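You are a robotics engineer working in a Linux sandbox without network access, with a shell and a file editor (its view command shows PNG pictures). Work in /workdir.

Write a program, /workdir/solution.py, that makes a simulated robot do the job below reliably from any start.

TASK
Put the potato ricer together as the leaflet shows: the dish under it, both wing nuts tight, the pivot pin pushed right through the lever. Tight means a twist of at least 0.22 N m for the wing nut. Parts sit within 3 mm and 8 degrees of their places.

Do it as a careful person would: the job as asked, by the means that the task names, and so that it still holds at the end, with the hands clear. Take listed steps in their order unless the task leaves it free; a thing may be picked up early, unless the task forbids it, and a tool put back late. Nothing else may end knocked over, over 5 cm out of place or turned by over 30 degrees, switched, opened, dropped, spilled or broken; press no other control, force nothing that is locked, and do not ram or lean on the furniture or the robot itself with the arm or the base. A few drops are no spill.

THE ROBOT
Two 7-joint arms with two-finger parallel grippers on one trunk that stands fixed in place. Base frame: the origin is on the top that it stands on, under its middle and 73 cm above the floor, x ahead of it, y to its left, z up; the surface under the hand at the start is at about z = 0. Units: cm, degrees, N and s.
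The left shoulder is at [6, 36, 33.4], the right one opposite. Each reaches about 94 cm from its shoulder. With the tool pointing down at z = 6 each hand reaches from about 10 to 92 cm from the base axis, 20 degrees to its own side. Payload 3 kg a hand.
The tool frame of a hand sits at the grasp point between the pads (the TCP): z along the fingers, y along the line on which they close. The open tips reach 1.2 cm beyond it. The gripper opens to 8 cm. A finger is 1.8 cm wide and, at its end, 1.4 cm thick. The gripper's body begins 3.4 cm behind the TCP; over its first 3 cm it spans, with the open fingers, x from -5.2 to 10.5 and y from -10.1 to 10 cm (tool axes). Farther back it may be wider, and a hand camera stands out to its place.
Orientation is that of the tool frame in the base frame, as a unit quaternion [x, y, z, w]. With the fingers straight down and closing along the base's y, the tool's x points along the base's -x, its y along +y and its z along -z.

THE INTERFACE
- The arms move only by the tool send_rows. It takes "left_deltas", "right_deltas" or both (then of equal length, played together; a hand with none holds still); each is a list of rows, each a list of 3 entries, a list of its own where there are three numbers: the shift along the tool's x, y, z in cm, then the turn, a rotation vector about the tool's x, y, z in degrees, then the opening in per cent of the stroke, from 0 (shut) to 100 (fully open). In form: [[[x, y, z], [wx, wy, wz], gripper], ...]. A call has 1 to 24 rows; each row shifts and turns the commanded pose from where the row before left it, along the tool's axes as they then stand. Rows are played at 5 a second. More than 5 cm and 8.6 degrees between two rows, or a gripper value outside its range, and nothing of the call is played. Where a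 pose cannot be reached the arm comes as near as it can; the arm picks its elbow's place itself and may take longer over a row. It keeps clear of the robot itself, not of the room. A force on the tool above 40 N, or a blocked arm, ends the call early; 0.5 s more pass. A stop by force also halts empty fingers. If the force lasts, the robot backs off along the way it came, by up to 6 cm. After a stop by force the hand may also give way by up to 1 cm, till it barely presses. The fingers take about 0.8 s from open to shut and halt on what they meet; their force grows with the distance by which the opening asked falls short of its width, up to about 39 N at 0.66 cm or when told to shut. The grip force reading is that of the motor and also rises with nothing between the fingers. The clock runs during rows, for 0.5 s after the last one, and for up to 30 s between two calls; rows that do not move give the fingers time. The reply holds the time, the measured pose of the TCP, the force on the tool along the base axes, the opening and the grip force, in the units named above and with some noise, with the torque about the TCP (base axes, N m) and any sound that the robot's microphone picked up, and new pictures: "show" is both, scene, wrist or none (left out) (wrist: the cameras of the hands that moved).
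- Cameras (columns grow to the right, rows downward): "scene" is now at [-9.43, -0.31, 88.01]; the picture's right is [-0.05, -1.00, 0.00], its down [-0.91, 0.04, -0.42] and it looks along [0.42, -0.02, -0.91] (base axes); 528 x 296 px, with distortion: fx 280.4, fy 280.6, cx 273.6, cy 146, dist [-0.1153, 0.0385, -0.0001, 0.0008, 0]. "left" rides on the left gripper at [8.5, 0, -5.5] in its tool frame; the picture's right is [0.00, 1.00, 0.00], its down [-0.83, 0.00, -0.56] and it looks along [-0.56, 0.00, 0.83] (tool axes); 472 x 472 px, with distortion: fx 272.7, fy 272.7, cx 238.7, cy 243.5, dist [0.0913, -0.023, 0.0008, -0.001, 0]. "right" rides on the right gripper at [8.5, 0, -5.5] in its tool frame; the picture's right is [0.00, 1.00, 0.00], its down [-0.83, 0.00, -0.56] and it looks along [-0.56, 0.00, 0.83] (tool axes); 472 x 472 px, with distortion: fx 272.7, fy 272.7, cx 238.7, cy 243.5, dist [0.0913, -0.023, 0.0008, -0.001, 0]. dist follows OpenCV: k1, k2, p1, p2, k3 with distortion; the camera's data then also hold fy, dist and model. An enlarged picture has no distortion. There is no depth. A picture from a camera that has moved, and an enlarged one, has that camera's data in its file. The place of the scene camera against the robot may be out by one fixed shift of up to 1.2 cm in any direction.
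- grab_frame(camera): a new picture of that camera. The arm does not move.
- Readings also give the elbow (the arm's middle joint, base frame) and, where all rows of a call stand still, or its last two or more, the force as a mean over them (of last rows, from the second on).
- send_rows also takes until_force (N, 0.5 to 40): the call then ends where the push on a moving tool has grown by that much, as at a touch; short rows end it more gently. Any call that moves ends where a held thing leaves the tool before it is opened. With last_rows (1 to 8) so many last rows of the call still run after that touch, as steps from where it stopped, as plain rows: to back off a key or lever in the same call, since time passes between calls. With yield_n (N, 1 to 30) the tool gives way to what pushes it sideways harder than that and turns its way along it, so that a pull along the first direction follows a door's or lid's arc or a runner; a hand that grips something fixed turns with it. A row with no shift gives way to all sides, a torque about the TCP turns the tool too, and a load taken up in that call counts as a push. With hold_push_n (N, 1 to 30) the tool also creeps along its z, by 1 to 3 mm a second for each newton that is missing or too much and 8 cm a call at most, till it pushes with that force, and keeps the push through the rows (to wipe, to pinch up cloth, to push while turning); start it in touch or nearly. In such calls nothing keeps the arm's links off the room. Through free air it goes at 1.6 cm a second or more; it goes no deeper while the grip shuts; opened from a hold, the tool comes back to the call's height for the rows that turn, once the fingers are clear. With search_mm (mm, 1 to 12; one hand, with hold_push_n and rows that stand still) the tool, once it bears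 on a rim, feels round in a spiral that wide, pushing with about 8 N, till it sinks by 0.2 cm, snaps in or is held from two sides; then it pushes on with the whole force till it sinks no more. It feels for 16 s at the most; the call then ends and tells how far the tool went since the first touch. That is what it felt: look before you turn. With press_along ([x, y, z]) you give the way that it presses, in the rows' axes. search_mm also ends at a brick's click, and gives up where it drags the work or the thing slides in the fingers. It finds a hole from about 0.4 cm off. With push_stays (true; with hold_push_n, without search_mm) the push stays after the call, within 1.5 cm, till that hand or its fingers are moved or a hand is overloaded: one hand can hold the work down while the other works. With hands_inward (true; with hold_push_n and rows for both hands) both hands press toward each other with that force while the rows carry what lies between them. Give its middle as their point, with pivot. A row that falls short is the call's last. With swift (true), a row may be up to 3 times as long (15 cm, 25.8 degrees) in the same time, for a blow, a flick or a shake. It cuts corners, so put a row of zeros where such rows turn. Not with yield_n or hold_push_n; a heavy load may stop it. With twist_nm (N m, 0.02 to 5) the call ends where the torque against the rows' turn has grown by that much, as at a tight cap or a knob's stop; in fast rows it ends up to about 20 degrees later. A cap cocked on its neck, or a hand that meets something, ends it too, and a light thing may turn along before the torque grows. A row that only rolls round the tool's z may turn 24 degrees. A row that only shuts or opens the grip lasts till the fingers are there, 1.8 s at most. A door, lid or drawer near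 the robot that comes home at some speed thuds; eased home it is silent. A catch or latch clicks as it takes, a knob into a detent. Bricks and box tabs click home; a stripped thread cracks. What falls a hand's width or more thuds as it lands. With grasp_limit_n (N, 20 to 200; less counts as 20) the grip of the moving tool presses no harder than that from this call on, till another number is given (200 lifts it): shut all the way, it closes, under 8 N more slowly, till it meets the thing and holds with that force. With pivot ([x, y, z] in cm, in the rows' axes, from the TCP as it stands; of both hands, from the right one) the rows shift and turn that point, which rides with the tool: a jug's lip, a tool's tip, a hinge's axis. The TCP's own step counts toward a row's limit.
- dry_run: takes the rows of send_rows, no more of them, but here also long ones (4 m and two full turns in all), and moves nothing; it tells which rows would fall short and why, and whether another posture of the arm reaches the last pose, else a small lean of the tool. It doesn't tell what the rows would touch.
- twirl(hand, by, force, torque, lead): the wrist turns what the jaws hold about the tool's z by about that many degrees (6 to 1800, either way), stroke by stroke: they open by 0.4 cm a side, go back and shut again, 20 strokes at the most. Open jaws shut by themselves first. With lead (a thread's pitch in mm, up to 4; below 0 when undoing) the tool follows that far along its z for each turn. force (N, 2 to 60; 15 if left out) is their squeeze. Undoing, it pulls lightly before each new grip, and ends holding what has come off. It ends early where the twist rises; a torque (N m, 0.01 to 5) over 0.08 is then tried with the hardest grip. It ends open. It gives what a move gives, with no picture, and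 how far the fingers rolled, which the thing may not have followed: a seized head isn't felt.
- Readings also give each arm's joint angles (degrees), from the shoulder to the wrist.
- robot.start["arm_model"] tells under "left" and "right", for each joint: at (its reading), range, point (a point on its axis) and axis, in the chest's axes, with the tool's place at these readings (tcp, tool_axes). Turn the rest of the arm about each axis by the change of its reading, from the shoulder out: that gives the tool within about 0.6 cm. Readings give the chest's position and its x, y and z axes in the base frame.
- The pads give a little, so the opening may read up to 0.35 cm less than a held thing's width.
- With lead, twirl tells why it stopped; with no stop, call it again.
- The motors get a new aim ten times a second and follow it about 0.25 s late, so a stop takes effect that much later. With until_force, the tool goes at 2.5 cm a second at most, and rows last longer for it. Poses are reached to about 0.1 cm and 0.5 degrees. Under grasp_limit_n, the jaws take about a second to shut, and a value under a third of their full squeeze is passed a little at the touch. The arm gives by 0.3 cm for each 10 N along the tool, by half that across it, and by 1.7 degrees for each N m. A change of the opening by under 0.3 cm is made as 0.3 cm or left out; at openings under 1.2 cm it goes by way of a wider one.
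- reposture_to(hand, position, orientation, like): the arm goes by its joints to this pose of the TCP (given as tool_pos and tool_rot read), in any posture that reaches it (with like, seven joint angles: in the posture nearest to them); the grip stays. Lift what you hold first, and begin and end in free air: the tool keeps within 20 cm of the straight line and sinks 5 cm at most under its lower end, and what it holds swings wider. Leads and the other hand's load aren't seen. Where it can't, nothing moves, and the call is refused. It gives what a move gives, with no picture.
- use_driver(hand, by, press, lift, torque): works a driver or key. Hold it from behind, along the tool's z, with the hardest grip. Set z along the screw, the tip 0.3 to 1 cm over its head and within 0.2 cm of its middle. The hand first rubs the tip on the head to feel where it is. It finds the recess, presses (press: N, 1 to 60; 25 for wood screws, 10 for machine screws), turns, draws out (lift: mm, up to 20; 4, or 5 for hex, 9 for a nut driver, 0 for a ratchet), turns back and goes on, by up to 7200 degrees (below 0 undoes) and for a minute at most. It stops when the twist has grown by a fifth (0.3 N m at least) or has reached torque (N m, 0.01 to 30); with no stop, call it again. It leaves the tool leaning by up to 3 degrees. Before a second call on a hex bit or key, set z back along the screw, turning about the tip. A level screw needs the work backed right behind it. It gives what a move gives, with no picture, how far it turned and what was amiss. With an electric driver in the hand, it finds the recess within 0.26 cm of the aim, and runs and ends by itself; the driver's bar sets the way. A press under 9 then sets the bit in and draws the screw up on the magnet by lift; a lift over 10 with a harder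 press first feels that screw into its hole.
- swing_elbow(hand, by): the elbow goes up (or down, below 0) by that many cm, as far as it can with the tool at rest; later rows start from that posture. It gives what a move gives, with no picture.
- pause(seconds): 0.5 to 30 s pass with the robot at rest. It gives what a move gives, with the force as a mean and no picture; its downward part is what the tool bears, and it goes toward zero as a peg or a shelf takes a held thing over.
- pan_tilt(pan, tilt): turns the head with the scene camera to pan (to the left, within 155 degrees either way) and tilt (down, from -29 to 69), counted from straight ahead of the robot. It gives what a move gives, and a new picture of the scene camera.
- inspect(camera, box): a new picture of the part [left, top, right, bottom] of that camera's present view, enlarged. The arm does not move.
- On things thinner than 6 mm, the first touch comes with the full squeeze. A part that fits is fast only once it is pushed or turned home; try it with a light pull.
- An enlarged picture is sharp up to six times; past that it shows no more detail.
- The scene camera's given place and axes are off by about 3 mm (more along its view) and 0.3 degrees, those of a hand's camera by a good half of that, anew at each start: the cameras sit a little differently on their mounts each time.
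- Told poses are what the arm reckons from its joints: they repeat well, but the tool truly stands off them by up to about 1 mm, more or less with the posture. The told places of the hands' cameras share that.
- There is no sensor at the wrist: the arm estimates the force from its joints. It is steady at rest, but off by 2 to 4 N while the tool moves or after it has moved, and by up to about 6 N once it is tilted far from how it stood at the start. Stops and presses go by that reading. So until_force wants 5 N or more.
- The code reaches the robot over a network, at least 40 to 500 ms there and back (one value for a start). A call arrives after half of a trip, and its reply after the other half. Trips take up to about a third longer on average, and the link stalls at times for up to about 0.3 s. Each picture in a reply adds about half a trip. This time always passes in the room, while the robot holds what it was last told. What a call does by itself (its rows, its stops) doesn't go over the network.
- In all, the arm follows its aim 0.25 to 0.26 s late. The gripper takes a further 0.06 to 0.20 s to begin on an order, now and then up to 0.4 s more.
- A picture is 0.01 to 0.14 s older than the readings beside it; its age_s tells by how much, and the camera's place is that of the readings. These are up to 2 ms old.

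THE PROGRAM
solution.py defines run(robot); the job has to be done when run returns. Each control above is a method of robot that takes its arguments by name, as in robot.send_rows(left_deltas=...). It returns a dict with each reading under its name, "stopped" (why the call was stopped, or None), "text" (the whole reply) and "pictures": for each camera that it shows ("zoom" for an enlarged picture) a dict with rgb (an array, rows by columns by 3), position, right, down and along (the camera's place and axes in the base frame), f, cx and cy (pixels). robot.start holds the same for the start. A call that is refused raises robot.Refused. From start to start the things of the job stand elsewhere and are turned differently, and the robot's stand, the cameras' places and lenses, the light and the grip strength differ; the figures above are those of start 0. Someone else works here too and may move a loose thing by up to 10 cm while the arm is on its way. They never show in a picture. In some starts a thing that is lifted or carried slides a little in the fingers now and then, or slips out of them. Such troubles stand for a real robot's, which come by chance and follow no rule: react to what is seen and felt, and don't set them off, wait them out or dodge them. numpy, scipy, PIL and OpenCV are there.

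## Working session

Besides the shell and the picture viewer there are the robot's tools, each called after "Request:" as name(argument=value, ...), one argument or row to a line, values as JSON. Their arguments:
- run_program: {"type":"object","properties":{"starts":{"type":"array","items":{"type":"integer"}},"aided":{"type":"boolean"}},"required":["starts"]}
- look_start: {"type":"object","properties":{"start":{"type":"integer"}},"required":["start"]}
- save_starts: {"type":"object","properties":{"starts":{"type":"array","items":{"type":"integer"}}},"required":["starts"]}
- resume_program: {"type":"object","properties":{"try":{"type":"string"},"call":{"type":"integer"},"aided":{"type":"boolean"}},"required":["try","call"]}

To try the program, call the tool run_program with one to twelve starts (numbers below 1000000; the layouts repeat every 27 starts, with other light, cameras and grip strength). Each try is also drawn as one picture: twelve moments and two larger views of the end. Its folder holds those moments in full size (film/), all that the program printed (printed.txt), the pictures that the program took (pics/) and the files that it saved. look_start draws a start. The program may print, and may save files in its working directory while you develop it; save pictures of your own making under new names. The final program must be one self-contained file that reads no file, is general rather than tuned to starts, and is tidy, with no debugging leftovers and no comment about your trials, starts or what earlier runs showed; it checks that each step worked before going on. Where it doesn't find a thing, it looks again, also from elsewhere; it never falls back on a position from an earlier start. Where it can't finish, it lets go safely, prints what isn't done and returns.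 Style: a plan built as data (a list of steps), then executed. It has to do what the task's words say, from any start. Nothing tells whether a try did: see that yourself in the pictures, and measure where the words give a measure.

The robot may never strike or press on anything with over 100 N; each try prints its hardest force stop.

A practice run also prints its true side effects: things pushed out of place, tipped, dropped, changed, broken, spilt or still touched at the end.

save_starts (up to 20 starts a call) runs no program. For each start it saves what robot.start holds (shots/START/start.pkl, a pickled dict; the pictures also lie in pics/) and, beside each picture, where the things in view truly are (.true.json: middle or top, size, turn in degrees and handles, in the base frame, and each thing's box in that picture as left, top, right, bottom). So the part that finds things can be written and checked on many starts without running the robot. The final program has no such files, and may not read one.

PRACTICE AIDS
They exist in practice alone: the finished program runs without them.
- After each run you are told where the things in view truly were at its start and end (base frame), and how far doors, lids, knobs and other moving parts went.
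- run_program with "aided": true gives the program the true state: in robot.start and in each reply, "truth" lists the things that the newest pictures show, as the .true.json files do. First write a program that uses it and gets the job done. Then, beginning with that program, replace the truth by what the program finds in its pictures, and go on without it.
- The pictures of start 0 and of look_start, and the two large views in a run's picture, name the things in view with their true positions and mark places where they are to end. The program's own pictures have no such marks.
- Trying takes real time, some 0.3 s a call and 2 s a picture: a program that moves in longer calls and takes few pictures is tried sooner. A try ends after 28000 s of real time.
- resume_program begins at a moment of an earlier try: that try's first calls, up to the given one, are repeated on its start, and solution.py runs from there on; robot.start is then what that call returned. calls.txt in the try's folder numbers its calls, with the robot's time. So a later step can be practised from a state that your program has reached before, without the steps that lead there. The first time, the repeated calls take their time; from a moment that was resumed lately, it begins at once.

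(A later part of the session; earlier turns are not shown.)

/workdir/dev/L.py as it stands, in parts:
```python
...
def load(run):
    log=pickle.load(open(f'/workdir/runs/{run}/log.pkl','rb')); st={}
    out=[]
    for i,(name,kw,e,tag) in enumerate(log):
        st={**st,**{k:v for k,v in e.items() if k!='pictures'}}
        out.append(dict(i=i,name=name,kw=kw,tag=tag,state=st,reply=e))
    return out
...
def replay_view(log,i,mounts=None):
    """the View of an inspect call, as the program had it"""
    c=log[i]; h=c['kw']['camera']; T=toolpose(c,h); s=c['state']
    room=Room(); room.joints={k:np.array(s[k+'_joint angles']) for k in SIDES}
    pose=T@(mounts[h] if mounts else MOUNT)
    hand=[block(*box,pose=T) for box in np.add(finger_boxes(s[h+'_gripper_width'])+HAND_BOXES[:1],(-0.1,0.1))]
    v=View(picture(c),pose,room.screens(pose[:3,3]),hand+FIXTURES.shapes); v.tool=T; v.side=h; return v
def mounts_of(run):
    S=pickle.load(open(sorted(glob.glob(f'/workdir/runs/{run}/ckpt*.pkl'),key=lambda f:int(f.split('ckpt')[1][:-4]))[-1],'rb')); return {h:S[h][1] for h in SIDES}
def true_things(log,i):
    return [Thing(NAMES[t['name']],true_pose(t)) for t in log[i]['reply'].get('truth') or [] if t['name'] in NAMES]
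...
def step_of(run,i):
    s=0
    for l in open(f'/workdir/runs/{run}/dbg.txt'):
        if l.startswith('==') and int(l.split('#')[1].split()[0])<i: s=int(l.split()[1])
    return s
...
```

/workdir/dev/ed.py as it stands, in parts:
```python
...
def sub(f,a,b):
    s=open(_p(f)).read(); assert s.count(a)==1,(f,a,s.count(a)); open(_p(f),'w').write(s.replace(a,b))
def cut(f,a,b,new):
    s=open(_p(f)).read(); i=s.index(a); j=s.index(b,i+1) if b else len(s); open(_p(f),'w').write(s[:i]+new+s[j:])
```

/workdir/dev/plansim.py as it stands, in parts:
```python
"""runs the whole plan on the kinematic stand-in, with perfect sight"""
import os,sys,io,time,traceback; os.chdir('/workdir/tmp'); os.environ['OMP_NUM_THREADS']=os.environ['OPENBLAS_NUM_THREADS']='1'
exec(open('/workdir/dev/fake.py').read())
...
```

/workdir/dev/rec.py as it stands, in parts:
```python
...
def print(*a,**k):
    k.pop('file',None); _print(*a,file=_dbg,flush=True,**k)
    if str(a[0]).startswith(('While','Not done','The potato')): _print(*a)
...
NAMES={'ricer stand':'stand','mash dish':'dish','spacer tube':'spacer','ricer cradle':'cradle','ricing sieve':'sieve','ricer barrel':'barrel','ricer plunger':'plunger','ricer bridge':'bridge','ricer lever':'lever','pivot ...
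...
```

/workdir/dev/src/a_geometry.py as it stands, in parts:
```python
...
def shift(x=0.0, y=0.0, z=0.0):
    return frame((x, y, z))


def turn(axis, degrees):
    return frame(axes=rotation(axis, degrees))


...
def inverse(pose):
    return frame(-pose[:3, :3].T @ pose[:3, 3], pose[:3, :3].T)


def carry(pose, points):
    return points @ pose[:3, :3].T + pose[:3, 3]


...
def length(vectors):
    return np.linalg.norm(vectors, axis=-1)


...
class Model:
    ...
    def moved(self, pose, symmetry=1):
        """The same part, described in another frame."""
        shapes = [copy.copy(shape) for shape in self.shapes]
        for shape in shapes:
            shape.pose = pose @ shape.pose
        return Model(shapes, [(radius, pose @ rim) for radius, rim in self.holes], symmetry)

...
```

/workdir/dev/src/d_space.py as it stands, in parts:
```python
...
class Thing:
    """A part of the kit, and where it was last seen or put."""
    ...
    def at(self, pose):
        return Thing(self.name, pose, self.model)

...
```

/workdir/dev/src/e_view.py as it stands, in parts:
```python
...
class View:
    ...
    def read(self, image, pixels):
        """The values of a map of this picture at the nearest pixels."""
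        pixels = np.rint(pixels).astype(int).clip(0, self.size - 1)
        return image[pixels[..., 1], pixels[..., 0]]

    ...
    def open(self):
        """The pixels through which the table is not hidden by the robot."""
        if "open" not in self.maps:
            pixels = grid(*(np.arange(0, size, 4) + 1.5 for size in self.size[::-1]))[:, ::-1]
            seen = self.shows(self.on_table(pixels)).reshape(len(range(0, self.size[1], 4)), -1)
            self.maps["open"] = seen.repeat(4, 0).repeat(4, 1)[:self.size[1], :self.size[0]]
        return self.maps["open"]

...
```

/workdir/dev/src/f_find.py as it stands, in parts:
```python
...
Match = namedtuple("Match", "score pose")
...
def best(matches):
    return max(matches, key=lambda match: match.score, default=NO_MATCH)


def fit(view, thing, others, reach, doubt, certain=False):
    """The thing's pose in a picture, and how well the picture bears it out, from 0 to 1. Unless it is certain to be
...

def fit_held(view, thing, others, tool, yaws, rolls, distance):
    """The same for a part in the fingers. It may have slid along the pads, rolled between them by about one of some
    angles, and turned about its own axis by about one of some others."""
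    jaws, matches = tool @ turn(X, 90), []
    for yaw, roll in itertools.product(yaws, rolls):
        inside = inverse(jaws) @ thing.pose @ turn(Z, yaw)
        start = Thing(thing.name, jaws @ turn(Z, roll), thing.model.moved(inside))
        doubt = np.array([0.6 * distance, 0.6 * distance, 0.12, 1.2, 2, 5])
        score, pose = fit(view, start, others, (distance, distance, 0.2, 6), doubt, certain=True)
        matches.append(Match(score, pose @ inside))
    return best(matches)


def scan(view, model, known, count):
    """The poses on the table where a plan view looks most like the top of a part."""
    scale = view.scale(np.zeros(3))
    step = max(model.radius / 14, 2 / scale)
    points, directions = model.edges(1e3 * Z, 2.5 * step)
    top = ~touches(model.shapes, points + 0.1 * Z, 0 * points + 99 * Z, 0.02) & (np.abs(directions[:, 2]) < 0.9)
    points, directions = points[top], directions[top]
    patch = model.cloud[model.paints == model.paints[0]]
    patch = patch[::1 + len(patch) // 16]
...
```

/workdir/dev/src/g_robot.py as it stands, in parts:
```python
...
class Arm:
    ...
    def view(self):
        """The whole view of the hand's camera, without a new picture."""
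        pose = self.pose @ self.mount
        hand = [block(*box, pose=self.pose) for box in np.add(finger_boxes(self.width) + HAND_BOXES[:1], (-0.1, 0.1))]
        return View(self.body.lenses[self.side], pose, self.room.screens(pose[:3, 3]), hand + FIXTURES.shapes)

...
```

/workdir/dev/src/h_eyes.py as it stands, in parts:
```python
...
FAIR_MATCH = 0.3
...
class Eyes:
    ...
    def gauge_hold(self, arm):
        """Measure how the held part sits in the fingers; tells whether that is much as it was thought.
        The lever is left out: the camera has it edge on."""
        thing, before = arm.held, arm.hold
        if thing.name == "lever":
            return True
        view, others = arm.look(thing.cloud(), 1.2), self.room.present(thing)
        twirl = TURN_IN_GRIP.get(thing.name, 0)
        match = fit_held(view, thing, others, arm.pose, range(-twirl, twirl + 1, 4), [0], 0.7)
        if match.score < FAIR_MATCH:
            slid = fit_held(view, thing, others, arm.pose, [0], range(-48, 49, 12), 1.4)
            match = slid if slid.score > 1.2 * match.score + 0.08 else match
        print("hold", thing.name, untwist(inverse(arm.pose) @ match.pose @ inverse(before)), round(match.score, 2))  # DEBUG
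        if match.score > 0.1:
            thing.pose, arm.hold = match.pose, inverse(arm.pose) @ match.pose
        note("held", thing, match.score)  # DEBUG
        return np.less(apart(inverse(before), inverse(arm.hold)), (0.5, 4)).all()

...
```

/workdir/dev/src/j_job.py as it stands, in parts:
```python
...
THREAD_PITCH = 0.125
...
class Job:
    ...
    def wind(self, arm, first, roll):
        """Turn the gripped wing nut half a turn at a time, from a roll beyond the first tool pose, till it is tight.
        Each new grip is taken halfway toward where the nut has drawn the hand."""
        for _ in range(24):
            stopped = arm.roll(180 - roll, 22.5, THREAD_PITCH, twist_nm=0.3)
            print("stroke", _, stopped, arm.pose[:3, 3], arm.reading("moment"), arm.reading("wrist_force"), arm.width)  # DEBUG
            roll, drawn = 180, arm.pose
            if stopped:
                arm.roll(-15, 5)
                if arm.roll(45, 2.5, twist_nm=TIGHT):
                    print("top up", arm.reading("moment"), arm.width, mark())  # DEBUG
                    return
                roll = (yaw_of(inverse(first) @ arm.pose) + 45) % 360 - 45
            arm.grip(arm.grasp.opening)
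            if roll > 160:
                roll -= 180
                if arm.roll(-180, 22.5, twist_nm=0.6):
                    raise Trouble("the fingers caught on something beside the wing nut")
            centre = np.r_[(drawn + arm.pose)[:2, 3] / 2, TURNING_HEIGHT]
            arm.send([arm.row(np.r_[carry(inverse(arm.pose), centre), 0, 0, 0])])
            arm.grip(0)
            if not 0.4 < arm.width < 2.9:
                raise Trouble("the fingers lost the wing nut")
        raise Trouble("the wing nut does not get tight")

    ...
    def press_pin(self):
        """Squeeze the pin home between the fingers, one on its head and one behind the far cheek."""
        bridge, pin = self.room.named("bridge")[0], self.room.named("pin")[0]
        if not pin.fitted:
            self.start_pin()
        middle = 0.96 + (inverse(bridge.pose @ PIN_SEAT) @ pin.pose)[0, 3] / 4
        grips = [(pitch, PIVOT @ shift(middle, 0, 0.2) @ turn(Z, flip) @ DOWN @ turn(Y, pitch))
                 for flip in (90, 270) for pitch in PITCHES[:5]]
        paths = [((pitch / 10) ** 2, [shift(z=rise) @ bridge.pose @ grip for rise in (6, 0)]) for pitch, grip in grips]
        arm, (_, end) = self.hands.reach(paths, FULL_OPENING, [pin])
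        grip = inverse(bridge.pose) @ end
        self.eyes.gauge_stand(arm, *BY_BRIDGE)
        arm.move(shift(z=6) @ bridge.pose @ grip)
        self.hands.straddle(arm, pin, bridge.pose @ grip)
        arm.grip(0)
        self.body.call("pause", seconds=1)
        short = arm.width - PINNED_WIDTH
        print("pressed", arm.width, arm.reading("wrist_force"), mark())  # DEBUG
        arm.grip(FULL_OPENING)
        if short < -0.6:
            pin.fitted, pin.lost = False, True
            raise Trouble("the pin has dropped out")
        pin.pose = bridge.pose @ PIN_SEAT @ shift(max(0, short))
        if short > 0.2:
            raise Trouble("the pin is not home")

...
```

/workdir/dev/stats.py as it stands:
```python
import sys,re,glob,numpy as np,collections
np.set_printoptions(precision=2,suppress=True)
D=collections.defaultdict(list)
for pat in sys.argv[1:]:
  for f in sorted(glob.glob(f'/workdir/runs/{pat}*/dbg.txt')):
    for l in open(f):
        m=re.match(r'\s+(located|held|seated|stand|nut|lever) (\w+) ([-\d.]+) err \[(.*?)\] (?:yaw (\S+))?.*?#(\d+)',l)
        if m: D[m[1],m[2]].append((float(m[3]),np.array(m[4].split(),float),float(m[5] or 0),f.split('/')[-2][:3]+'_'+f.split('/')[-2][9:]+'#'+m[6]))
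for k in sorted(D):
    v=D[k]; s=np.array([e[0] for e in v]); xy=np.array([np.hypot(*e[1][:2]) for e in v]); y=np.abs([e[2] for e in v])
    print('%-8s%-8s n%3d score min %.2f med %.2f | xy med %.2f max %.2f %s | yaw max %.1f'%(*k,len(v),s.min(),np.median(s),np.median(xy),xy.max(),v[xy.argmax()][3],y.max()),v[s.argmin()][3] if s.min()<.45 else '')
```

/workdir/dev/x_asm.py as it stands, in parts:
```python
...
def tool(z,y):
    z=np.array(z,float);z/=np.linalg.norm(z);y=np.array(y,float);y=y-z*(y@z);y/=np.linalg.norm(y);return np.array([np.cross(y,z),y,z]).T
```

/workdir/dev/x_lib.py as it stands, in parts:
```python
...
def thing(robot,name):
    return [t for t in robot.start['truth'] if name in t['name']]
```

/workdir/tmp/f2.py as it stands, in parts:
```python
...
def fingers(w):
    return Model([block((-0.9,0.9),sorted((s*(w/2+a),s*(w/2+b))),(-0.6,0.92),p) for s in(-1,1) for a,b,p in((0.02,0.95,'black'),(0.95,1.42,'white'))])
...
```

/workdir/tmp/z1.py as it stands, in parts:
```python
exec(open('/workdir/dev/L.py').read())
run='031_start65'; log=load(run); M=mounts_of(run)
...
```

View /workdir/tmp/a.png

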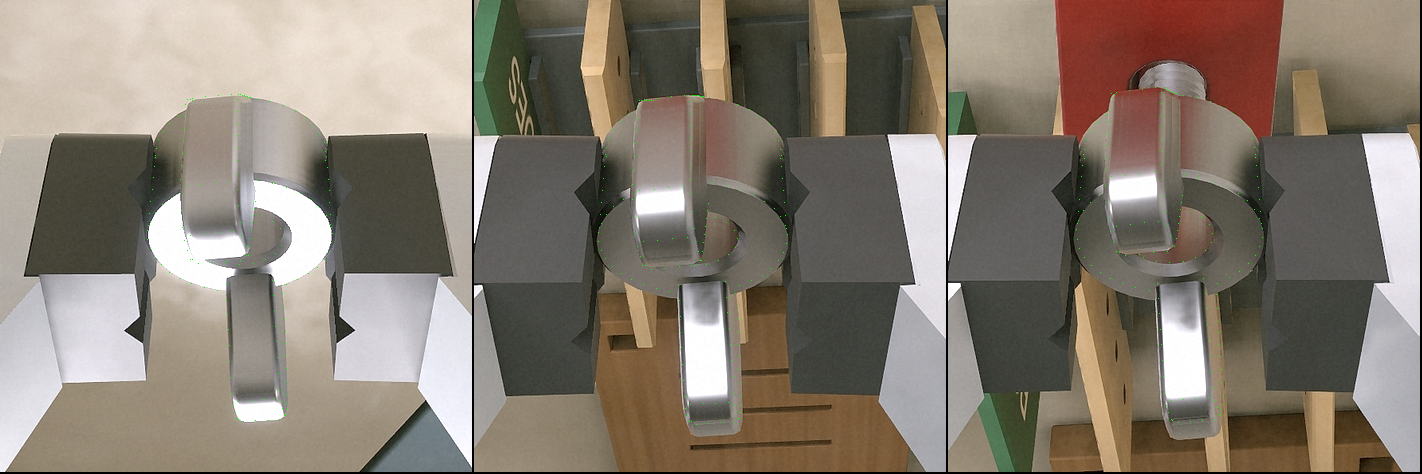

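```bash
cd /workdir && python3 dev/stats.py 031 028 029 030 | cut -c1-140; grep -h -A1 "^hold" runs/031*/dbg.txt | grep -v "^--" | paste - - | awk '{$1=$1};1' | cut -c1-150 | grep -E "nut|spacer|pin|plunger"
```

```text
held    barrel   n 12 score min 0.65 med 0.73 | xy med 0.05 max 0.16 031_65#246 | yaw max 0.0 
held    bridge   n 15 score min 0.69 med 0.73 | xy med 0.10 max 0.41 031_76#304 | yaw max 0.7 
held    cradle   n 14 score min 0.63 med 0.73 | xy med 0.06 max 0.16 031_65#201 | yaw max 0.6 
held    dish     n 14 score min 0.64 med 0.69 | xy med 0.06 max 0.13 031_54#77 | yaw max 0.0 
held    nut      n 18 score min 0.35 med 0.62 | xy med 0.11 max 1.00 031_65#405 | yaw max 9.1 031_65#396
held    pin      n 10 score min 0.67 med 0.74 | xy med 0.10 max 0.16 028_14#35 | yaw max 0.7 
held    plunger  n 12 score min 0.68 med 0.78 | xy med 0.06 max 0.10 031_54#211 | yaw max 0.0 
held    sieve    n 12 score min 0.62 med 0.69 | xy med 0.07 max 0.11 031_76#232 | yaw max 0.0 
held    spacer   n 24 score min 0.68 med 0.77 | xy med 0.08 max 2.74 031_65#176 | yaw max 0.0 
lever   lever    n  3 score min 0.76 med 0.77 | xy med 0.08 max 0.11 028_14#26 | yaw max 0.6 
located barrel   n  4 score min 0.77 med 0.85 | xy med 0.06 max 0.09 031_54#179 | yaw max 0.0 
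located bridge   n  4 score min 0.71 med 0.77 | xy med 0.10 max 0.11 031_76#287 | yaw max 0.3 
located cradle   n  5 score min 0.84 med 0.85 | xy med 0.07 max 0.12 031_66#192 | yaw max 0.4 
located dish     n  5 score min 0.57 med 0.64 | xy med 0.04 max 0.15 031_54#72 | yaw max 0.0 
located lever    n  5 score min 0.70 med 0.75 | xy med 0.07 max 0.16 031_66#66 | yaw max 0.7 
located nut      n  6 score min 0.58 med 0.61 | xy med 0.06 max 0.09 031_65#391 | yaw max 0.9 
located pin      n  5 score min 0.62 med 0.66 | xy med 0.02 max 0.10 031_54#470 | yaw max 0.5 
located plunger  n  4 score min 0.78 med 0.84 | xy med 0.08 max 0.12 031_66#250 | yaw max 0.0 
located sieve    n  5 score min 0.72 med 0.76 | xy med 0.08 max 0.11 031_76#227 | yaw max 0.0 
located spacer   n  9 score min 0.85 med 0.88 | xy med 0.06 max 2.72 031_65#171 | yaw max 0.0 
located stand    n  7 score min 0.71 med 0.76 | xy med 0.15 max 0.23 031_66#109 | yaw max 0.6 
nut     nut      n 13 score min 0.54 med 0.59 | xy med 0.08 max 0.20 031_76#450 | yaw max 1.2 
seated  barrel   n  4 score min 0.68 med 0.80 | xy med 0.12 max 0.16 031_54#194 | yaw max 0.0 
seated  bridge   n  3 score min 0.61 med 0.69 | xy med 0.13 max 0.23 031_76#321 | yaw max 0.5 
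seated  cradle   n  4 score min 0.77 med 0.78 | xy med 0.04 max 0.18 031_65#210 | yaw max 0.5 
seated  dish     n  4 score min 0.62 med 0.66 | xy med 0.11 max 0.14 031_65#128 | yaw max 0.0 
seated  lever    n  3 score min 0.78 med 0.80 | xy med 0.09 max 0.10 028_14#21 | yaw max 0.5 
seated  nut      n  5 score min 0.56 med 0.69 | xy med 0.06 max 0.09 031_54#364 | yaw max 0.6 
seated  pin      n  2 score min 0.39 med 0.52 | xy med 0.06 max 0.09 028_14#76 | yaw max 0.4 028_14#76
seated  plunger  n  4 score min 0.64 med 0.77 | xy med 0.12 max 0.13 031_76#282 | yaw max 0.0 
seated  sieve    n  4 score min 0.67 med 0.70 | xy med 0.09 max 0.18 031_65#229 | yaw max 0.0 
seated  spacer   n  8 score min 0.33 med 0.52 | xy med 0.09 max 0.14 031_54#134 | yaw max 0.0 031_76#152
stand   stand    n 47 score min 0.35 med 0.60 | xy med 0.10 max 0.20 031_76#434 | yaw max 0.8 031_76#434
hold spacer [ 0.08 -0. -0.15 0.04 -0.49 0.06] 0.78 held spacer 0.78 err [-0.06 0. 0.22] tilt 0.3/0 #100 cpu 63
hold spacer [-0.12 -0.01 0.05 -0.06 0.86 -0.09] 0.68 held spacer 0.68 err [-0.09 0.03 0.1 ] tilt 1.1/1 #103 cpu 64
hold spacer [-0.03 0.01 0. 0.08 0.32 0.09] 0.71 held spacer 0.71 err [0. 0.05 0.07] tilt 0.3/1 #108 cpu 64
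hold spacer [-0.06 -0. 0.06 0.1 1.07 -0.18] 0.88 held spacer 0.88 err [0.09 0.11 0.04] tilt 1.2/0 #121 cpu 68
hold spacer [ 0.12 0. -0.24 -0.06 -0.37 0.09] 0.9 held spacer 0.90 err [0.2 0.07 0.2 ] tilt 0.4/1 #126 cpu 69
hold spacer [-0.11 0.02 0.23 0.1 0.39 -0.13] 0.88 held spacer 0.88 err [ 0.07 -0.02 0.04] tilt 0.5/0 #131 cpu 69
hold plunger [-0.08 -0. -0.07 -0.27 0.05 0. ] 0.68 held plunger 0.68 err [-0.03 0.07 0.03] tilt 0.2/0 #203 cpu 104
hold plunger [ 0.02 0. -0.01 0.14 -0.02 -0. ] 0.72 held plunger 0.72 err [-0.04 -0.05 0.06] tilt 0.3/0 #207 cpu 105
hold plunger [ 0.08 0. -0.05 0. 0.06 -0. ] 0.73 held plunger 0.73 err [-0.03 0.1 0.12] tilt 0.1/0 #211 cpu 106
hold nut [-0.12 0. -0.02 0.18 0.5 -0.05] 0.64 held nut 0.64 err [ 0.01 -0.09 -0.12] yaw 0.4 tilt 0.5/0 #249 cpu 112
hold nut [ 0.01 0. -0.01 0.13 -0.19 -0.04] 0.63 held nut 0.63 err [ 0. 0.03 -0.03] yaw -0.3 tilt 0.2/1 #253 cpu 113
hold nut [-0.02 -0. 0.01 -0.07 0.09 -0.14] 0.67 held nut 0.67 err [ 0. 0.04 -0.01] yaw -0.1 tilt 0.4/0 #257 cpu 114
hold nut [-0.08 0.01 -0.01 -0.1 -0.13 -0.25] 0.59 held nut 0.59 err [0.04 0.07 0.04] yaw 0.3 tilt 0.3/0 #354 cpu 129
hold nut [-0.02 -0. 0.02 -0.05 -0.2 0.02] 0.59 held nut 0.59 err [ 0.08 0.01 -0.06] yaw 0.1 tilt 0.4/0 #357 cpu 130
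hold nut [-0.04 -0. 0.02 0.11 0.42 0.04] 0.65 held nut 0.65 err [ 0.07 0.03 -0.01] yaw 0.5 tilt 0.5/0 #361 cpu 131
hold pin [-0.13 -0. -0.19 -0.09 2.59 0.29] 0.73 held pin 0.73 err [-0.02 0.1 0.13] yaw -0.7 tilt 2.7/0 #475 cpu 149
hold pin [-0. 0. -0. -0.07 -0.07 -0.05] 0.74 held pin 0.74 err [-0.01 0.05 0.35] yaw -0.3 tilt 0.2/3 #478 cpu 149
hold pin [ 0.2 0.02 -0.02 -0.3 -0.06 -0.48] 0.74 held pin 0.74 err [ 0.04 -0.03 0.28] yaw 0.2 tilt 0.5/0 #86 cpu 53
hold pin [-0.05 -0.01 0.18 -0.29 0.18 -0.08] 0.81 held pin 0.81 err [-0.03 0.06 0.27] yaw 0.7 tilt 0.1/0 #90 cpu 54
hold spacer [ 0.01 -0. -0.07 0.48 -0.47 0.32] 0.74 held spacer 0.74 err [-0.04 -0.08 0.09] tilt 0.6/0 #145 cpu 70
hold spacer [ 0.01 0.01 -0.01 0.13 -0.06 0.09] 0.77 held spacer 0.77 err [-0.03 0.01 0.17] tilt 0.5/0 #148 cpu 71
hold spacer [-0.01 0. 0. -0.02 0.07 -0.01] 0.74 held spacer 0.74 err [-0.08 0.14 0.15] tilt 0.3/1 #153 cpu 72
hold spacer [-0.08 0.01 0.05 0.01 1.31 -0.05] 0.94 held spacer 0.94 err [ 1.02 -2.54 1.66] tilt 91.5/90 #176 cpu 74
hold spacer [-0.06 0.03 0.09 0.12 -2.15 -0.39] 0.9 held spacer 0.90 err [-0.04 0.14 0.11] tilt 1.9/176 #180 cpu 75
hold spacer [-0.08 -0.01 0.06 0.09 0.71 -0.18] 0.84 held spacer 0.84 err [ 0.01 -0.03 0. ] tilt 0.4/178 #185 cpu 76
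hold plunger [-0.09 -0. -0.04 -0.03 -0.12 -0.02] 0.72 held plunger 0.72 err [-0.05 0.07 -0.04] tilt 0.4/0 #258 cpu 108
hold plunger [ 0.02 0. -0.01 0.03 -0.06 0.02] 0.75 held plunger 0.75 err [ 0. -0.01 0.01] tilt 0.4/1 #262 cpu 110
hold plunger [ 0.08 0. -0.05 0.05 -0.05 0.04] 0.89 held plunger 0.89 err [-0.07 0.04 0.07] tilt 0.1/0 #266 cpu 111
hold nut [-0.02 -0. 0.09 0.17 -1.21 -0.29] 0.54 held nut 0.54 err [0.05 0.06 0.01] yaw 0.4 tilt 1.0/0 #300 cpu 120
hold nut [-0.02 -0. 0.02 0.04 -0.01 0.05] 0.64 held nut 0.64 err [ 0.06 -0.04 -0.03] yaw 0.4 tilt 0.1/1 #303 cpu 121
hold nut [-0.03 0. 0.02 0.04 -0.72 -0.15] 0.63 held nut 0.63 err [ 0.12 -0. 0.05] yaw 1.0 tilt 0.8/0 #307 cpu 122
hold nut [-0.44 0.16 0.36 0.2 0.7 1.35] 0.35 held nut 0.35 err [-0.3 0.35 -0.3 ] yaw -9.0 tilt 0.7/0 #396 cpu 138
hold nut [-0.22 -0.01 0.19 -0.12 -2.46 -0.39] 0.4 held nut 0.40 err [ 0.08 -0.85 -0.58] yaw -9.1 tilt 2.9/1 #400 cpu 139
hold nut [-0.15 0.02 0.11 0.47 -2.26 -0.31] 0.36 held nut 0.36 err [ 0.04 -1. -0.58] yaw -9.1 tilt 2.2/1 #405 cpu 141
hold spacer [ 0.12 -0. -0.08 0.1 -0.35 0.17] 0.77 held spacer 0.77 err [-0.12 -0.06 0.16] tilt 0.1/0 #154 cpu 69
hold spacer [-0.02 -0.01 0.01 -0.12 0.44 -0.19] 0.73 held spacer 0.73 err [-0.1 0.06 0.11] tilt 0.5/0 #157 cpu 70
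hold spacer [-0.12 0.01 0.04 0.04 0.63 0.07] 0.7 held spacer 0.70 err [-0.02 0.05 0.08] tilt 0.4/0 #162 cpu 71
hold spacer [ 0.09 -0. -0.13 0.12 -0.07 0.18] 0.77 held spacer 0.77 err [ 0. -0.1 0.14] tilt 0.4/0 #175 cpu 75
hold spacer [ 0.03 0.01 -0.01 0.04 -0.11 0.07] 0.73 held spacer 0.73 err [-0.12 0.03 0.08] tilt 0.2/0 #179 cpu 77
hold spacer [-0.15 -0.02 0.05 -0.22 1.06 -0.31] 0.69 held spacer 0.69 err [-0.01 0.09 0.03] tilt 1.4/0 #184 cpu 77
hold plunger [-0.1 -0.01 -0.1 0.2 -0.04 0.15] 0.79 held plunger 0.79 err [0.04 0.02 0.05] tilt 0.1/0 #255 cpu 111
hold plunger [ 0.01 0. -0.01 -0.03 0.03 -0.02] 0.77 held plunger 0.77 err [0.03 0.01 0.01] tilt 0.1/0 #259 cpu 112
hold plunger [ 0.09 0. -0.05 -0.03 -0.02 -0.02] 0.85 held plunger 0.85 err [-0.01 0.04 0.1 ] tilt 0.2/0 #263 cpu 113
hold spacer [ 0.08 0.02 -0.14 -0.11 -0.52 -0.06] 0.77 held spacer 0.77 err [0.03 0.01 0.1 ] tilt 0.6/0 #141 cpu 81
hold spacer [-0.01 0.01 0. 0.15 0.12 0.11] 0.84 held spacer 0.84 err [-0.01 -0.03 0.12] tilt 0.2/1 #144 cpu 82
hold spacer [-0.03 0.01 -0. 0.14 0.34 0.1 ] 0.8 held spacer 0.80 err [ 0. -0.05 0.11] tilt 0.4/1 #149 cpu 83
hold spacer [-0.02 -0. -0.1 0.13 0.54 0.17] 0.72 held spacer 0.72 err [ 0.02 -0.01 0.02] tilt 0.9/0 #164 cpu 87
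hold spacer [ 0.14 0.01 -0.05 0.1 -0.79 0.14] 0.7 held spacer 0.70 err [-0.06 0. 0.12] tilt 0.9/1 #167 cpu 88
hold spacer [-0.14 -0.01 0.05 -0.11 0.98 -0.17] 0.72 held spacer 0.72 err [ 0.03 -0.01 0.05] tilt 1.4/1 #172 cpu 89
hold plunger [ 0.04 -0. 0.1 0.07 0.01 0.11] 0.84 held plunger 0.84 err [-0.03 -0.05 0.11] tilt 0.2/0 #272 cpu 133
hold plunger [-0.05 0. 0.09 -0.03 -0.06 -0.04] 0.8 held plunger 0.80 err [ 0.08 -0.04 0.1 ] tilt 0.4/0 #275 cpu 134
hold plunger [-0.03 0. 0.02 0.02 0.11 0.03] 0.83 held plunger 0.83 err [ 0. -0.02 0.07] tilt 0.1/0 #279 cpu 135
hold nut [-0.11 0.01 0.11 -0.04 2.68 0.38] 0.66 held nut 0.66 err [-0.12 -0.07 -0.02] yaw 0.4 tilt 2.4/0 #330 cpu 148
hold nut [ 0.03 -0. -0.02 -0.07 -2.69 0.3 ] 0.66 held nut 0.66 err [0.06 0.18 0.04] yaw 0.2 tilt 2.6/3 #334 cpu 149
hold nut [ 0.02 0. -0.01 -0.08 -0.26 0.29] 0.6 held nut 0.60 err [-0.02 0.09 0.01] yaw 0.2 tilt 0.2/0 #339 cpu 150
hold nut [-0.31 -0.01 0.2 -0.02 3.05 0.07] 0.53 held nut 0.53 err [ 0.12 0.24 -0.09] yaw 0.1 tilt 3.2/0 #427 cpu 164
hold nut [ 0.19 0.01 -0.18 -0.07 -3.03 -0.25] 0.63 held nut 0.63 err [ 0.01 -0.16 0.13] yaw -0.3 tilt 3.0/3 #433 cpu 165
hold nut [-0.25 0. 0.16 0.08 1.06 -1. ] 0.61 held nut 0.61 err [-0.03 -0.28 -0.04] yaw 0.3 tilt 1.4/0 #438 cpu 166
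hold pin [-0.26 -0.01 -0.04 -0.35 2.93 -0.44] 0.75 held pin 0.75 err [ 0.06 0.09 -0.06] yaw 0.5 tilt 2.8/1 #553 cpu 182
hold pin [ 0.02 0. -0.01 -0.14 0.37 0.08] 0.7 held pin 0.70 err [0.02 0.1 0.01] yaw 0.3 tilt 0.2/3 #556 cpu 183
```

```bash
cd /workdir && python3 - <<'E'
import re,glob,numpy as np
for f in sorted(glob.glob('runs/0[23]*/dbg.txt')):
    L=open(f).read().split('\n')
    for i,l in enumerate(L):
        m=re.match(r'hold (\w+) \[(.*?)\] (\S+)',l)
        if m:
            v=np.array(m[2].split(),float)
            if np.linalg.norm(v[:3])>.33 or np.linalg.norm(v[3:])>4: print(f.split('/')[1],l[:80],'|',L[i+1][:90])
        if 'slipped' in l: print(f.split('/')[1],l[:100])
E
```

```text
022_start14 hold lever [ 0.04  0.35  0.01  0.08  0.03 -1.89] 0.8 |    held lever 0.80 err [ 0.11  0.1  -0.07] yaw -0.2 tilt 1.9/0 #88 cpu 34
022_start14 Trying again: the cradle slipped out of the left hand.
022_start14 hold sieve [ 0.05  0.39 -0.01 -0.83  0.03  0.55] 0.66 |    held sieve 0.66 err [-0.04  0.04  0.23]  tilt 1.4/1 #251 cpu 68
022_start14 Trying again: the plunger slipped out of the left hand.
022_start6 Trying again: the cradle slipped out of the left hand.
022_start6 hold cradle [-0.52  0.48  0.2  -0.08 -0.67  5.94] 0.3 |    held cradle 0.30 err [0.28 0.07 3.26] yaw -7.8 tilt 6.1/15 #90 cpu 42
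024_start14 hold lever [-1.4  -0.72  0.01  0.08  0.14  9.55] 0.47 |    held lever 0.47 err [-1.51  0.18  0.91] yaw 0.2 tilt 9.8/0 #71 cpu 42
024_start6 While trying to set the stand within reach: the cradle slipped out of the left hand.
024_start6 hold cradle [ 0.12  0.59 -0.13  0.35 -0.97 -2.23] 0.45 |    held cradle 0.45 err [-0.21  0.05  1.09] yaw -4.9 tilt 2.2/7 #89 cpu 60
024_start6 hold cradle [-0.08 -0.3  -0.15  1.19  0.78 -4.42] 0.54 |    held cradle 0.54 err [-0.05 -0.06  0.93] yaw -5.2 tilt 4.8/5 #92 cpu 61
025_start14 hold plunger [-0.45 -0.01  0.3  -0.1   0.92  0.  ] 0.65 |    held plunger 0.65 err [-0.01  0.36 -0.29]  tilt 0.8/0 #91 cpu 56
025_start14 While trying to slip on the first spacer: the spacer slipped out of the left hand.
025_start14 hold spacer [ 0.09  0.   -0.34  0.14 -0.03 -0.22] 0.2 |    held spacer 0.20 err [0.17 0.26 0.19]  tilt 0.5/0 #179 cpu 92
025_start14 hold cradle [-0.29 -0.08  0.01 -1.22 -2.08  4.14] 0.49 |    held cradle 0.49 err [-0.06  0.09  0.57] yaw -0.5 tilt 2.6/4 #203 cpu 110
025_start6 While trying to set the stand within reach: the cradle slipped out of the left hand.
031_start65 While trying to slip on the first spacer: the spacer slipped out of the left hand.
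031_start65 hold nut [-0.44  0.16  0.36  0.2   0.7   1.35] 0.35 |    held nut 0.35 err [-0.3   0.35 -0.3 ] yaw -9.0 tilt 0.7/0 #396 cpu 138
031_start76 While trying to put the sieve in the cradle: the sieve slipped out of the left hand.
031_start76 hold bridge [-0.01 -0.01 -0.25 -0.34  8.87  0.1 ] 0.77 |    held bridge 0.77 err [0.14 0.33 1.51] yaw -0.5 tilt 9.7/10 #302 cpu 140
031_start76 hold bridge [-0.07 -0.01 -0.09  0.15  8.31 -0.26] 0.73 |    held bridge 0.73 err [0.18 0.36 1.5 ] yaw -0.2 tilt 9.1/10 #310 cpu 143
031_start76 hold nut [-0.31 -0.01  0.2  -0.02  3.05  0.07] 0.53 |    held nut 0.53 err [ 0.12  0.24 -0.09] yaw 0.1 tilt 3.2/0 #427 cpu 164
```

```bash
cd /workdir && cat > tmp/z2.py <<'E'
import os; os.environ['OMP_NUM_THREADS']=os.environ['OPENBLAS_NUM_THREADS']='1'
exec(open('/workdir/dev/L.py').read())
import re
def fit_held2(view, thing, others, tool, yaws, rolls, along, across):
    sight = carry(inverse(tool), view.eye) - carry(inverse(tool) @ thing.pose, thing.model.middle)
    jaws, matches = tool @ turn(Y, np.degrees(np.arctan2(-sight[2], sight[0]))) @ turn(X, 90), []
    for yaw, roll in itertools.product(yaws, rolls):
        inside = inverse(jaws) @ thing.pose @ turn(Z, yaw)
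        start = Thing(thing.name, jaws @ turn(Z, roll), thing.model.moved(inside))
        doubt = np.array([0.6 * along, 0.6 * across, 0.12, 1.2, 2, 5])
        score, pose = fit(view, start, others, (along, across, 0.2, 6), doubt, certain=True)
        matches.append(Match(score, pose @ inside))
    return best(matches)
name=sys.argv[1]
for run in ['031_start54','031_start65','031_start76']:
    log=load(run); M=mounts_of(run)
    for l in open(f'runs/{run}/dbg.txt'):
        m=re.match(r'\s+held (\w+) .*#(\d+)',l)
        if not m or m[1]!=name: continue
        i=int(m[2]); v=replay_view(log,i,M); T=true_things(log,i); tool=v.tool
        t=min([t for t in T if t.name==name],key=lambda t:length(t.pose[:3,3]-tool[:3,3]))
        if [x for x in log[i]['reply']['truth'] if NAMES.get(x['name'])==name and length(np.subtract(x['centre'],t.pose[:3,3]))<6][0]['tilt']>5: continue
        out=[]
        for s in (0,0.4,0.8):
            th=t.at(shift(z=s)@t.pose)
            for al in (0.06,0.7):
                r=fit_held2(v,th,[],tool,[0],[0],al,0.7)
                out.append('%.2f e%.2f'%(r.score,length((r.pose-t.pose)[:2,3])))
            out.append('|')
        print(run[-2:],i,*out,flush=True)
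E
python3 tmp/z2.py nut & python3 tmp/z2.py spacer > tmp/z2.txt; wait; echo; cat tmp/z2.txt
```

```text
54 249 0.64 e0.04 0.64 e0.09 | 0.53 e0.17 0.64 e0.07 | 0.46 e0.30 0.64 e0.05 |
54 253 0.62 e0.01 0.62 e0.03 | 0.57 e0.16 0.63 e0.01 | 0.49 e0.29 0.62 e0.02 |
54 257 0.66 e0.03 0.66 e0.04 | 0.62 e0.16 0.66 e0.03 | 0.51 e0.30 0.66 e0.03 |
54 354 0.59 e0.07 0.59 e0.08 | 0.55 e0.10 0.60 e0.07 | 0.46 e0.24 0.58 e0.05 |
54 357 0.59 e0.06 0.59 e0.08 | 0.56 e0.16 0.59 e0.07 | 0.47 e0.29 0.60 e0.06 |
54 361 0.65 e0.05 0.65 e0.08 | 0.58 e0.15 0.65 e0.06 | 0.49 e0.31 0.65 e0.05 |
65 300 0.54 e0.05 0.54 e0.08 | 0.52 e0.07 0.54 e0.06 | 0.50 e0.17 0.54 e0.06 |
65 303 0.63 e0.03 0.64 e0.06 | 0.61 e0.12 0.64 e0.06 | 0.57 e0.21 0.63 e0.04 |
65 307 0.62 e0.06 0.63 e0.11 | 0.60 e0.07 0.63 e0.10 | 0.53 e0.17 0.63 e0.09 |
65 396 0.69 e0.03 0.69 e0.01 | 0.67 e0.16 0.69 e0.04 | 0.64 e0.32 0.68 e0.07 |
65 400 0.53 e0.01 0.54 e0.21 | 0.51 e0.17 0.53 e0.16 | 0.49 e0.31 0.53 e0.01 |
65 405 0.56 e0.09 0.58 e0.26 | 0.52 e0.13 0.58 e0.22 | 0.47 e0.30 0.56 e0.14 |
76 330 0.65 e0.05 0.65 e0.11 | 0.63 e0.16 0.64 e0.05 | 0.60 e0.31 0.64 e0.09 |
76 334 0.66 e0.12 0.67 e0.18 | 0.60 e0.08 0.66 e0.15 | 0.55 e0.27 0.66 e0.11 |
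76 339 0.59 e0.05 0.61 e0.10 | 0.54 e0.16 0.60 e0.06 | 0.47 e0.32 0.59 e0.05 |
76 427 0.55 e0.05 0.56 e0.09 | 0.51 e0.11 0.55 e0.06 | 0.46 e0.19 0.56 e0.05 |
76 433 0.62 e0.13 0.62 e0.11 | 0.61 e0.05 0.62 e0.29 | 0.61 e0.11 0.62 e0.08 |
76 438 0.62 e0.06 0.64 e0.36 | 0.58 e0.10 0.64 e0.34 | 0.57 e0.19 0.64 e0.12 |

54 100 0.75 e0.04 0.76 e0.06 | 0.75 e0.09 0.77 e0.06 | 0.61 e0.15 0.76 e0.07 |
54 103 0.70 e0.09 0.69 e0.10 | 0.64 e0.12 0.68 e0.10 | 0.46 e0.77 0.67 e0.11 |
54 108 0.56 e0.06 0.56 e0.05 | 0.50 e0.04 0.55 e0.05 | 0.46 e0.11 0.55 e0.04 |
54 121 0.88 e0.14 0.87 e0.14 | 0.83 e0.36 0.84 e0.37 | 0.84 e0.17 0.84 e0.38 |
54 126 0.90 e0.24 0.91 e0.20 | 0.90 e0.02 0.92 e0.03 | 0.91 e0.23 0.90 e0.22 |
54 131 0.85 e0.07 0.84 e0.07 | 0.84 e0.08 0.86 e0.07 | 0.87 e0.07 0.84 e0.09 |
65 145 0.77 e0.04 0.76 e0.09 | 0.74 e0.15 0.75 e0.09 | 0.66 e0.24 0.75 e0.10 |
65 148 0.81 e0.04 0.78 e0.03 | 0.74 e0.08 0.77 e0.03 | 0.68 e0.17 0.77 e0.03 |
65 153 0.60 e0.13 0.60 e0.15 | 0.59 e0.20 0.60 e0.15 | 0.47 e0.29 0.61 e0.17 |
76 141 0.77 e0.05 0.78 e0.01 | 0.76 e0.06 0.78 e0.01 | 0.67 e0.16 0.76 e0.02 |
76 144 0.81 e0.01 0.81 e0.03 | 0.80 e0.09 0.84 e0.03 | 0.67 e0.19 0.83 e0.04 |
76 149 0.66 e0.03 0.67 e0.05 | 0.62 e0.11 0.66 e0.05 | 0.54 e0.20 0.66 e0.06 |
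76 164 0.73 e0.02 0.73 e0.02 | 0.71 e0.05 0.72 e0.02 | 0.57 e0.10 0.70 e0.00 |
76 167 0.69 e0.04 0.70 e0.06 | 0.65 e0.09 0.69 e0.06 | 0.52 e0.17 0.69 e0.07 |
76 172 0.57 e0.03 0.57 e0.03 | 0.54 e0.04 0.57 e0.02 | 0.45 e0.10 0.58 e0.02 |
```

```bash
cd /workdir && python3 - <<'E'
exec(open('/workdir/dev/ed.py').read())
cut('f_find','def fit_held(','def scan(','''def fit_held(view, thing, others, tool, yaws, rolls, slide):
    """The same for a part in the fingers. It may have turned about its own axis by about one of some angles, rolled
    between the pads by about one of some others, and slid on them by so much along and across the line of sight."""
    sight = carry(inverse(tool), view.eye) - carry(inverse(tool) @ thing.pose, thing.model.middle)
    jaws, matches = tool @ turn(Y, np.degrees(np.arctan2(-sight[2], sight[0]))) @ turn(X, 90), []
    for yaw, roll in itertools.product(yaws, rolls):
        inside = inverse(jaws) @ thing.pose @ turn(Z, yaw)
        start = Thing(thing.name, jaws @ turn(Z, roll), thing.model.moved(inside))
        doubt = np.r_[0.6 * np.array(slide), 0.12, 1.2, 2, 5]
        score, pose = fit(view, start, others, (*slide, 0.2, 6), doubt, certain=True)
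        matches.append(Match(score, pose @ inside))
    return best(matches)


''')
sub('h_eyes','''        match = fit_held(view, thing, others, arm.pose, range(-twirl, twirl + 1, 4), [0], 0.7)
        if match.score < FAIR_MATCH:
            slid = fit_held(view, thing, others, arm.pose, [0], range(-48, 49, 12), 1.4)
''','''        match = fit_held(view, thing, others, arm.pose, range(-twirl, twirl + 1, 4), [0], (0.06, 0.7))
        slid = fit_held(view, thing.at(match.pose), others, arm.pose, [0], [0], (0.7, 0.7))
        match = slid if slid.score > 1.06 * match.score else match
        if match.score < FAIR_MATCH:
            slid = fit_held(view, thing, others, arm.pose, [0], range(-48, 49, 12), (1.4, 1.4))
''')
sub('j_job','stopped = arm.roll(180 - roll, 22.5, THREAD_PITCH, twist_nm=0.3)','stopped = arm.roll(180 - roll, 15, THREAD_PITCH, twist_nm=0.3)')
sub('j_job','if short > 0.2:','if short > 0.22:')
E
sed -n '/^def fit_held/,/^def scan/p' dev/src/f_find.py | tail -5; cat dev/ed.py; timeout 560 python3 dev/plansim.py 18 12 1 5 9 10 | cut -c1-330
```

```text
        matches.append(Match(score, pose @ inside))
    return best(matches)


def scan(view, model, known, count):
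def _p(f): return '/workdir/dev/src/'+f+('' if f.endswith('.py') else '.py')
def sub(f,a,b):
    s=open(_p(f)).read(); assert s.count(a)==1,(f,a,s.count(a)); open(_p(f),'w').write(s.replace(a,b))
def cut(f,a,b,new):
    s=open(_p(f)).read(); i=s.index(a); j=s.index(b,i+1) if b else len(s); open(_p(f),'w').write(s[:i]+new+s[j:])
18 cpu 50 sim 531 site 9.0 [25.53  0.29] -94 ['dish'] disR5 disR10 disL12 spaR12 spaR20/2 craR10 sieL19 barL8 pluL12/2 briR85/25 nutNinf nutNinf nutNinf nutNinf nutNinf nutNinf nutNinf nutNinf nutR35/8 nutR27/16 levR47 pinL31/2
    While trying to put on the first wing nut: no hand can get at the nut.
12 cpu 42 sim 583 site 12.6 [25.65 -0.14] -85 ['bridge', 'lever'] levL4 levR9 briR6/2 briR11/2 disL37 spaL20/8 spaL17/8 craL19 sieL20 barL9/2 pluL9/2 briR14/2 nutR26/10 nutL13/2 levR22 pinNinf pinL16/10 pinR25/10 pinL15/2
1 cpu 53 sim 544 site 10.4 [31.05  0.18] -110 ['cradle', 'sieve'] craR4 craR10 sieL4 sieR11/2 disL14 spaR11 spaR17/8 craR10 sieR12 barL10 pluL13/2 briR73/25 nutR27 nutR25/2 levR34/24 pinR25/2
5 cpu 40 sim 509 site 7.7 [31.54 -3.13] -99 ['cradle'] craL5 craL10/2 disL12 spaR10 spaL14/2 craL10 sieR22 barR9/2 pluR11/2 briR68/22 nutR11/2 nutR16/2 levR28/18 pinR27
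9 cpu 48 sim 510 site 11.1 [25.73 -4.04] -98 ['dish'] disL6 disL9/2 disL9 spaR14/2 spaR16/8 craL14 sieL11 barL7 pluL13/2 briR74/25 nutR17/2 nutR24/8 levR34/24 pinR29/2
10 cpu 42 sim 488 site 5.5 [25.65 -3.69] -101 [] disR18 spaR10/2 spaR22/2 craL11 sieL16 barL7 pluL11/2 briR94/25 nutR35/18 nutR18/8 levR41/24 pinR31/2
```

```bash
cd /workdir && for s in 76 54 65; do echo "--- $s"; sed -n '/== 10/,/== 11/p' runs/031_start$s/dbg.txt | cut -c1-150; done
```

```text
--- 76
== 10 put the bridge on the posts 458.6 #282 cpu 136
plan bridge right 57.5 25.0
   located bridge 0.76 err [ 0.09 -0.07  0.  ] yaw 0.3 tilt 0.0/0 #287 cpu 137
grip bridge 2.59 28.6
hold bridge [ 0.05 -0.01  0.18 -0.1   0.08 -0.15] 0.77
   held bridge 0.77 err [ 0.08 -0.01  0.  ] yaw 0.3 tilt 0.5/1 #292 cpu 138
hold bridge [ 0.01 -0.01 -0.   -0.07 -0.34 -0.14] 0.73
   held bridge 0.73 err [ 0.07 -0.02  0.15] yaw 0.7 tilt 0.4/1 #296 cpu 139
guide posts [0. 0. 0. 0. 0. 0.] 0.0
whole [-0.04 -0.13  0.   -0.21 -0.02  0.45] 0.68
   #300 send_rows stopped in row 6 (right hand): the force on the tool changed by as much as was asked; the  
lower bridge 2.37 [-0.01 -0.01  2.37] [-0.5, 0.7, -4.2] #300 cpu 139
   #301 send_rows  the right tool went since the first touch: [-0.06, 0.0, -0.34]
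felt bridge 0.32 [-0.1  -0.06  0.32] [-5.5, 0.2, -4.9] #301 cpu 139
hold bridge [-0.01 -0.01 -0.25 -0.34  8.87  0.1 ] 0.77
   held bridge 0.77 err [0.14 0.33 1.51] yaw -0.5 tilt 9.7/10 #302 cpu 140
hold bridge [-0.02  0.01  0.05 -0.3   0.19 -0.25] 0.77
   held bridge 0.77 err [0.2  0.36 1.47] yaw 0.2 tilt 9.6/9 #304 cpu 142
guide posts [0. 0. 0. 0. 0. 0.] 0.0
whole [ 0.03 -0.04  0.02 -0.16 -0.02 -0.7 ] 0.71
   #308 send_rows stopped in row 11 (right hand): the force on the tool changed by as much as was asked; the 
lower bridge 0.9 [ 0.01 -0.06  0.9 ] [-2.0, 2.1, -3.6] #308 cpu 142
   #309 send_rows stopped in row 2 (right hand): it sank and bears again, or is held from two sides; the com the right tool went since the first touch
felt bridge 0.53 [-0.13 -0.04  0.53] [-1.1, -0.4, -5.6] #309 cpu 142
hold bridge [-0.07 -0.01 -0.09  0.15  8.31 -0.26] 0.73
   held bridge 0.73 err [0.18 0.36 1.5 ] yaw -0.2 tilt 9.1/10 #310 cpu 143
hold bridge [ 0.    0.   -0.01  0.18  0.09  0.1 ] 0.73
   held bridge 0.73 err [0.16 0.33 1.55] yaw -0.1 tilt 9.0/9 #312 cpu 144
guide posts [0. 0. 0. 0. 0. 0.] 0.0
whole [ 0.03 -0.14 -0.   -0.11 -0.01  0.8 ] 0.61
   #316 send_rows stopped in row 12 (right hand): the force on the tool changed by as much as was asked; the 
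lower bridge 0.56 [-0.14  0.02  0.56] [-3.0, -3.2, -2.4] #316 cpu 145
   #317 send_rows stopped in row 2 (right hand): it sank and bears again, or is held from two sides; the com the right tool went since the first touch
felt bridge -0.0 [-0.12  0.12 -0.  ] [-1.6, -0.6, -1.7] #317 cpu 145
hold bridge [-0.02 -0.01 -0.06 -0.1   3.69 -0.13] 0.75
   held bridge 0.75 err [ 0.1  -0.    0.02] yaw -0.5 tilt 0.8/0 #318 cpu 145
seat bridge [ 0.03 -0.07 -0.04  4.1  -0.33  0.13] 0.72
   seated bridge 0.72 err [ 0.22 -0.08  0.  ] yaw -0.5 tilt 0.0/0 #321 cpu 146
== 11 put on the first wing nut 544.1 #321 cpu 146
--- 54
== 10 put the bridge on the posts 412.5 #214 cpu 106
plan bridge left 21.4 2.0
   located bridge 0.71 err [0.07 0.03 0.  ] yaw 0.1 tilt 0.0/0 #218 cpu 108
grip bridge 2.35 37.7
hold bridge [0.05 0.   0.02 0.26 0.5  0.09] 0.78
   held bridge 0.78 err [0.01 0.14 0.1 ] yaw -0.2 tilt 0.4/0 #223 cpu 109
hold bridge [-0.02  0.    0.01  0.02  0.06  0.09] 0.74
   held bridge 0.74 err [0.05 0.07 0.12] yaw -0.1 tilt 0.3/1 #226 cpu 109
guide posts [ 0.02  0.05  0.07  0.02 -0.   -0.12] 0.64
   stand stand 0.64 err [0.01 0.02 0.  ] yaw -0.4 tilt 0.0/0 #227 cpu 109
   #229 send_rows stopped in row 13 (left hand): the force on the tool changed by as much as was asked; the  
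lower bridge 0.06 [ 0.01 -0.03  0.06] [-0.8, 2.1, 0.9] #229 cpu 109
hold bridge [-0.02  0.01  0.01 -0.04 -0.14  0.02] 0.69
   held bridge 0.69 err [0.   0.05 0.17] yaw -0.6 tilt 0.5/1 #230 cpu 110
seat bridge [ 0.06 -0.04  0.12  0.36 -0.13 -0.18] 0.69
   seated bridge 0.69 err [0.02 0.1  0.  ] yaw -0.4 tilt 0.0/0 #233 cpu 111
== 11 put on the first wing nut 449.2 #233 cpu 111
--- 65
== 10 put the bridge on the posts 458.2 #269 cpu 111
plan bridge right 22.7 2.0
   located bridge 0.77 err [ 0.08 -0.08  0.  ] yaw 0.2 tilt 0.0/0 #275 cpu 112
grip bridge 2.37 23.1
hold bridge [ 0.01 -0.   -0.2   0.14 -1.97 -0.08] 0.69
   held bridge 0.69 err [ 0.14 -0.04 -0.04] yaw -0.1 tilt 2.1/0 #280 cpu 113
hold bridge [-0.   -0.   -0.01 -0.03 -0.06 -0.02] 0.7
   held bridge 0.70 err [0.03 0.04 0.32] yaw 0.4 tilt 0.2/2 #283 cpu 116
guide posts [ 0.07 -0.02  0.03 -0.01 -0.01  0.26] 0.47
   stand stand 0.47 err [-0.07 -0.02  0.  ] yaw 0.5 tilt 0.0/0 #284 cpu 116
   #286 send_rows stopped in row 13 (right hand): the force on the tool changed by as much as was asked; the 
lower bridge 0.04 [-0.    0.03  0.04] [0.9, -0.6, -2.0] #286 cpu 116
hold bridge [ 0.01  0.01 -0.   -0.07  0.26 -0.02] 0.7
   held bridge 0.70 err [ 0.05 -0.01  0.27] yaw 0.4 tilt 0.7/2 #287 cpu 118
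seat bridge [-0.04 -0.03  0.08 -7.7  -0.22 -0.16] 0.61
   seated bridge 0.61 err [-0.12 -0.05  0.7 ] yaw 0.5 tilt 0.0/7 #290 cpu 119
== 11 put on the first wing nut 495.9 #290 cpu 119
```

```bash
cd /workdir && grep -H -A1 "^guide" runs/031*/dbg.txt runs/02[89]*/dbg.txt | grep -E "guide|whole" | sed 's/runs\///; s/\/dbg.txt//' | awk '{s=$NF; if (s<0.45 || $1 ~ /whole/) print}' | cut -c1-120
```

```text
031_start65:guide post [-0.31  0.7  -0.02 -0.04 -0.02 -0.  ] 0.08
031_start65-whole [-0.14 -0.09 -0.08  0.05 -0.06 -0.17] 0.62
031_start76:guide posts [0. 0. 0. 0. 0. 0.] 0.0
031_start76-whole [-0.04 -0.13  0.   -0.21 -0.02  0.45] 0.68
031_start76:guide posts [0. 0. 0. 0. 0. 0.] 0.0
031_start76-whole [ 0.03 -0.04  0.02 -0.16 -0.02 -0.7 ] 0.71
031_start76:guide posts [0. 0. 0. 0. 0. 0.] 0.0
031_start76-whole [ 0.03 -0.14 -0.   -0.11 -0.01  0.8 ] 0.61
031_start76:guide post [ 0.02 -0.24  0.09  0.01  0.01  0.  ] 0.39
031_start76:guide post [-0.09  0.23  0.06 -0.01 -0.02  0.  ] 0.35
```

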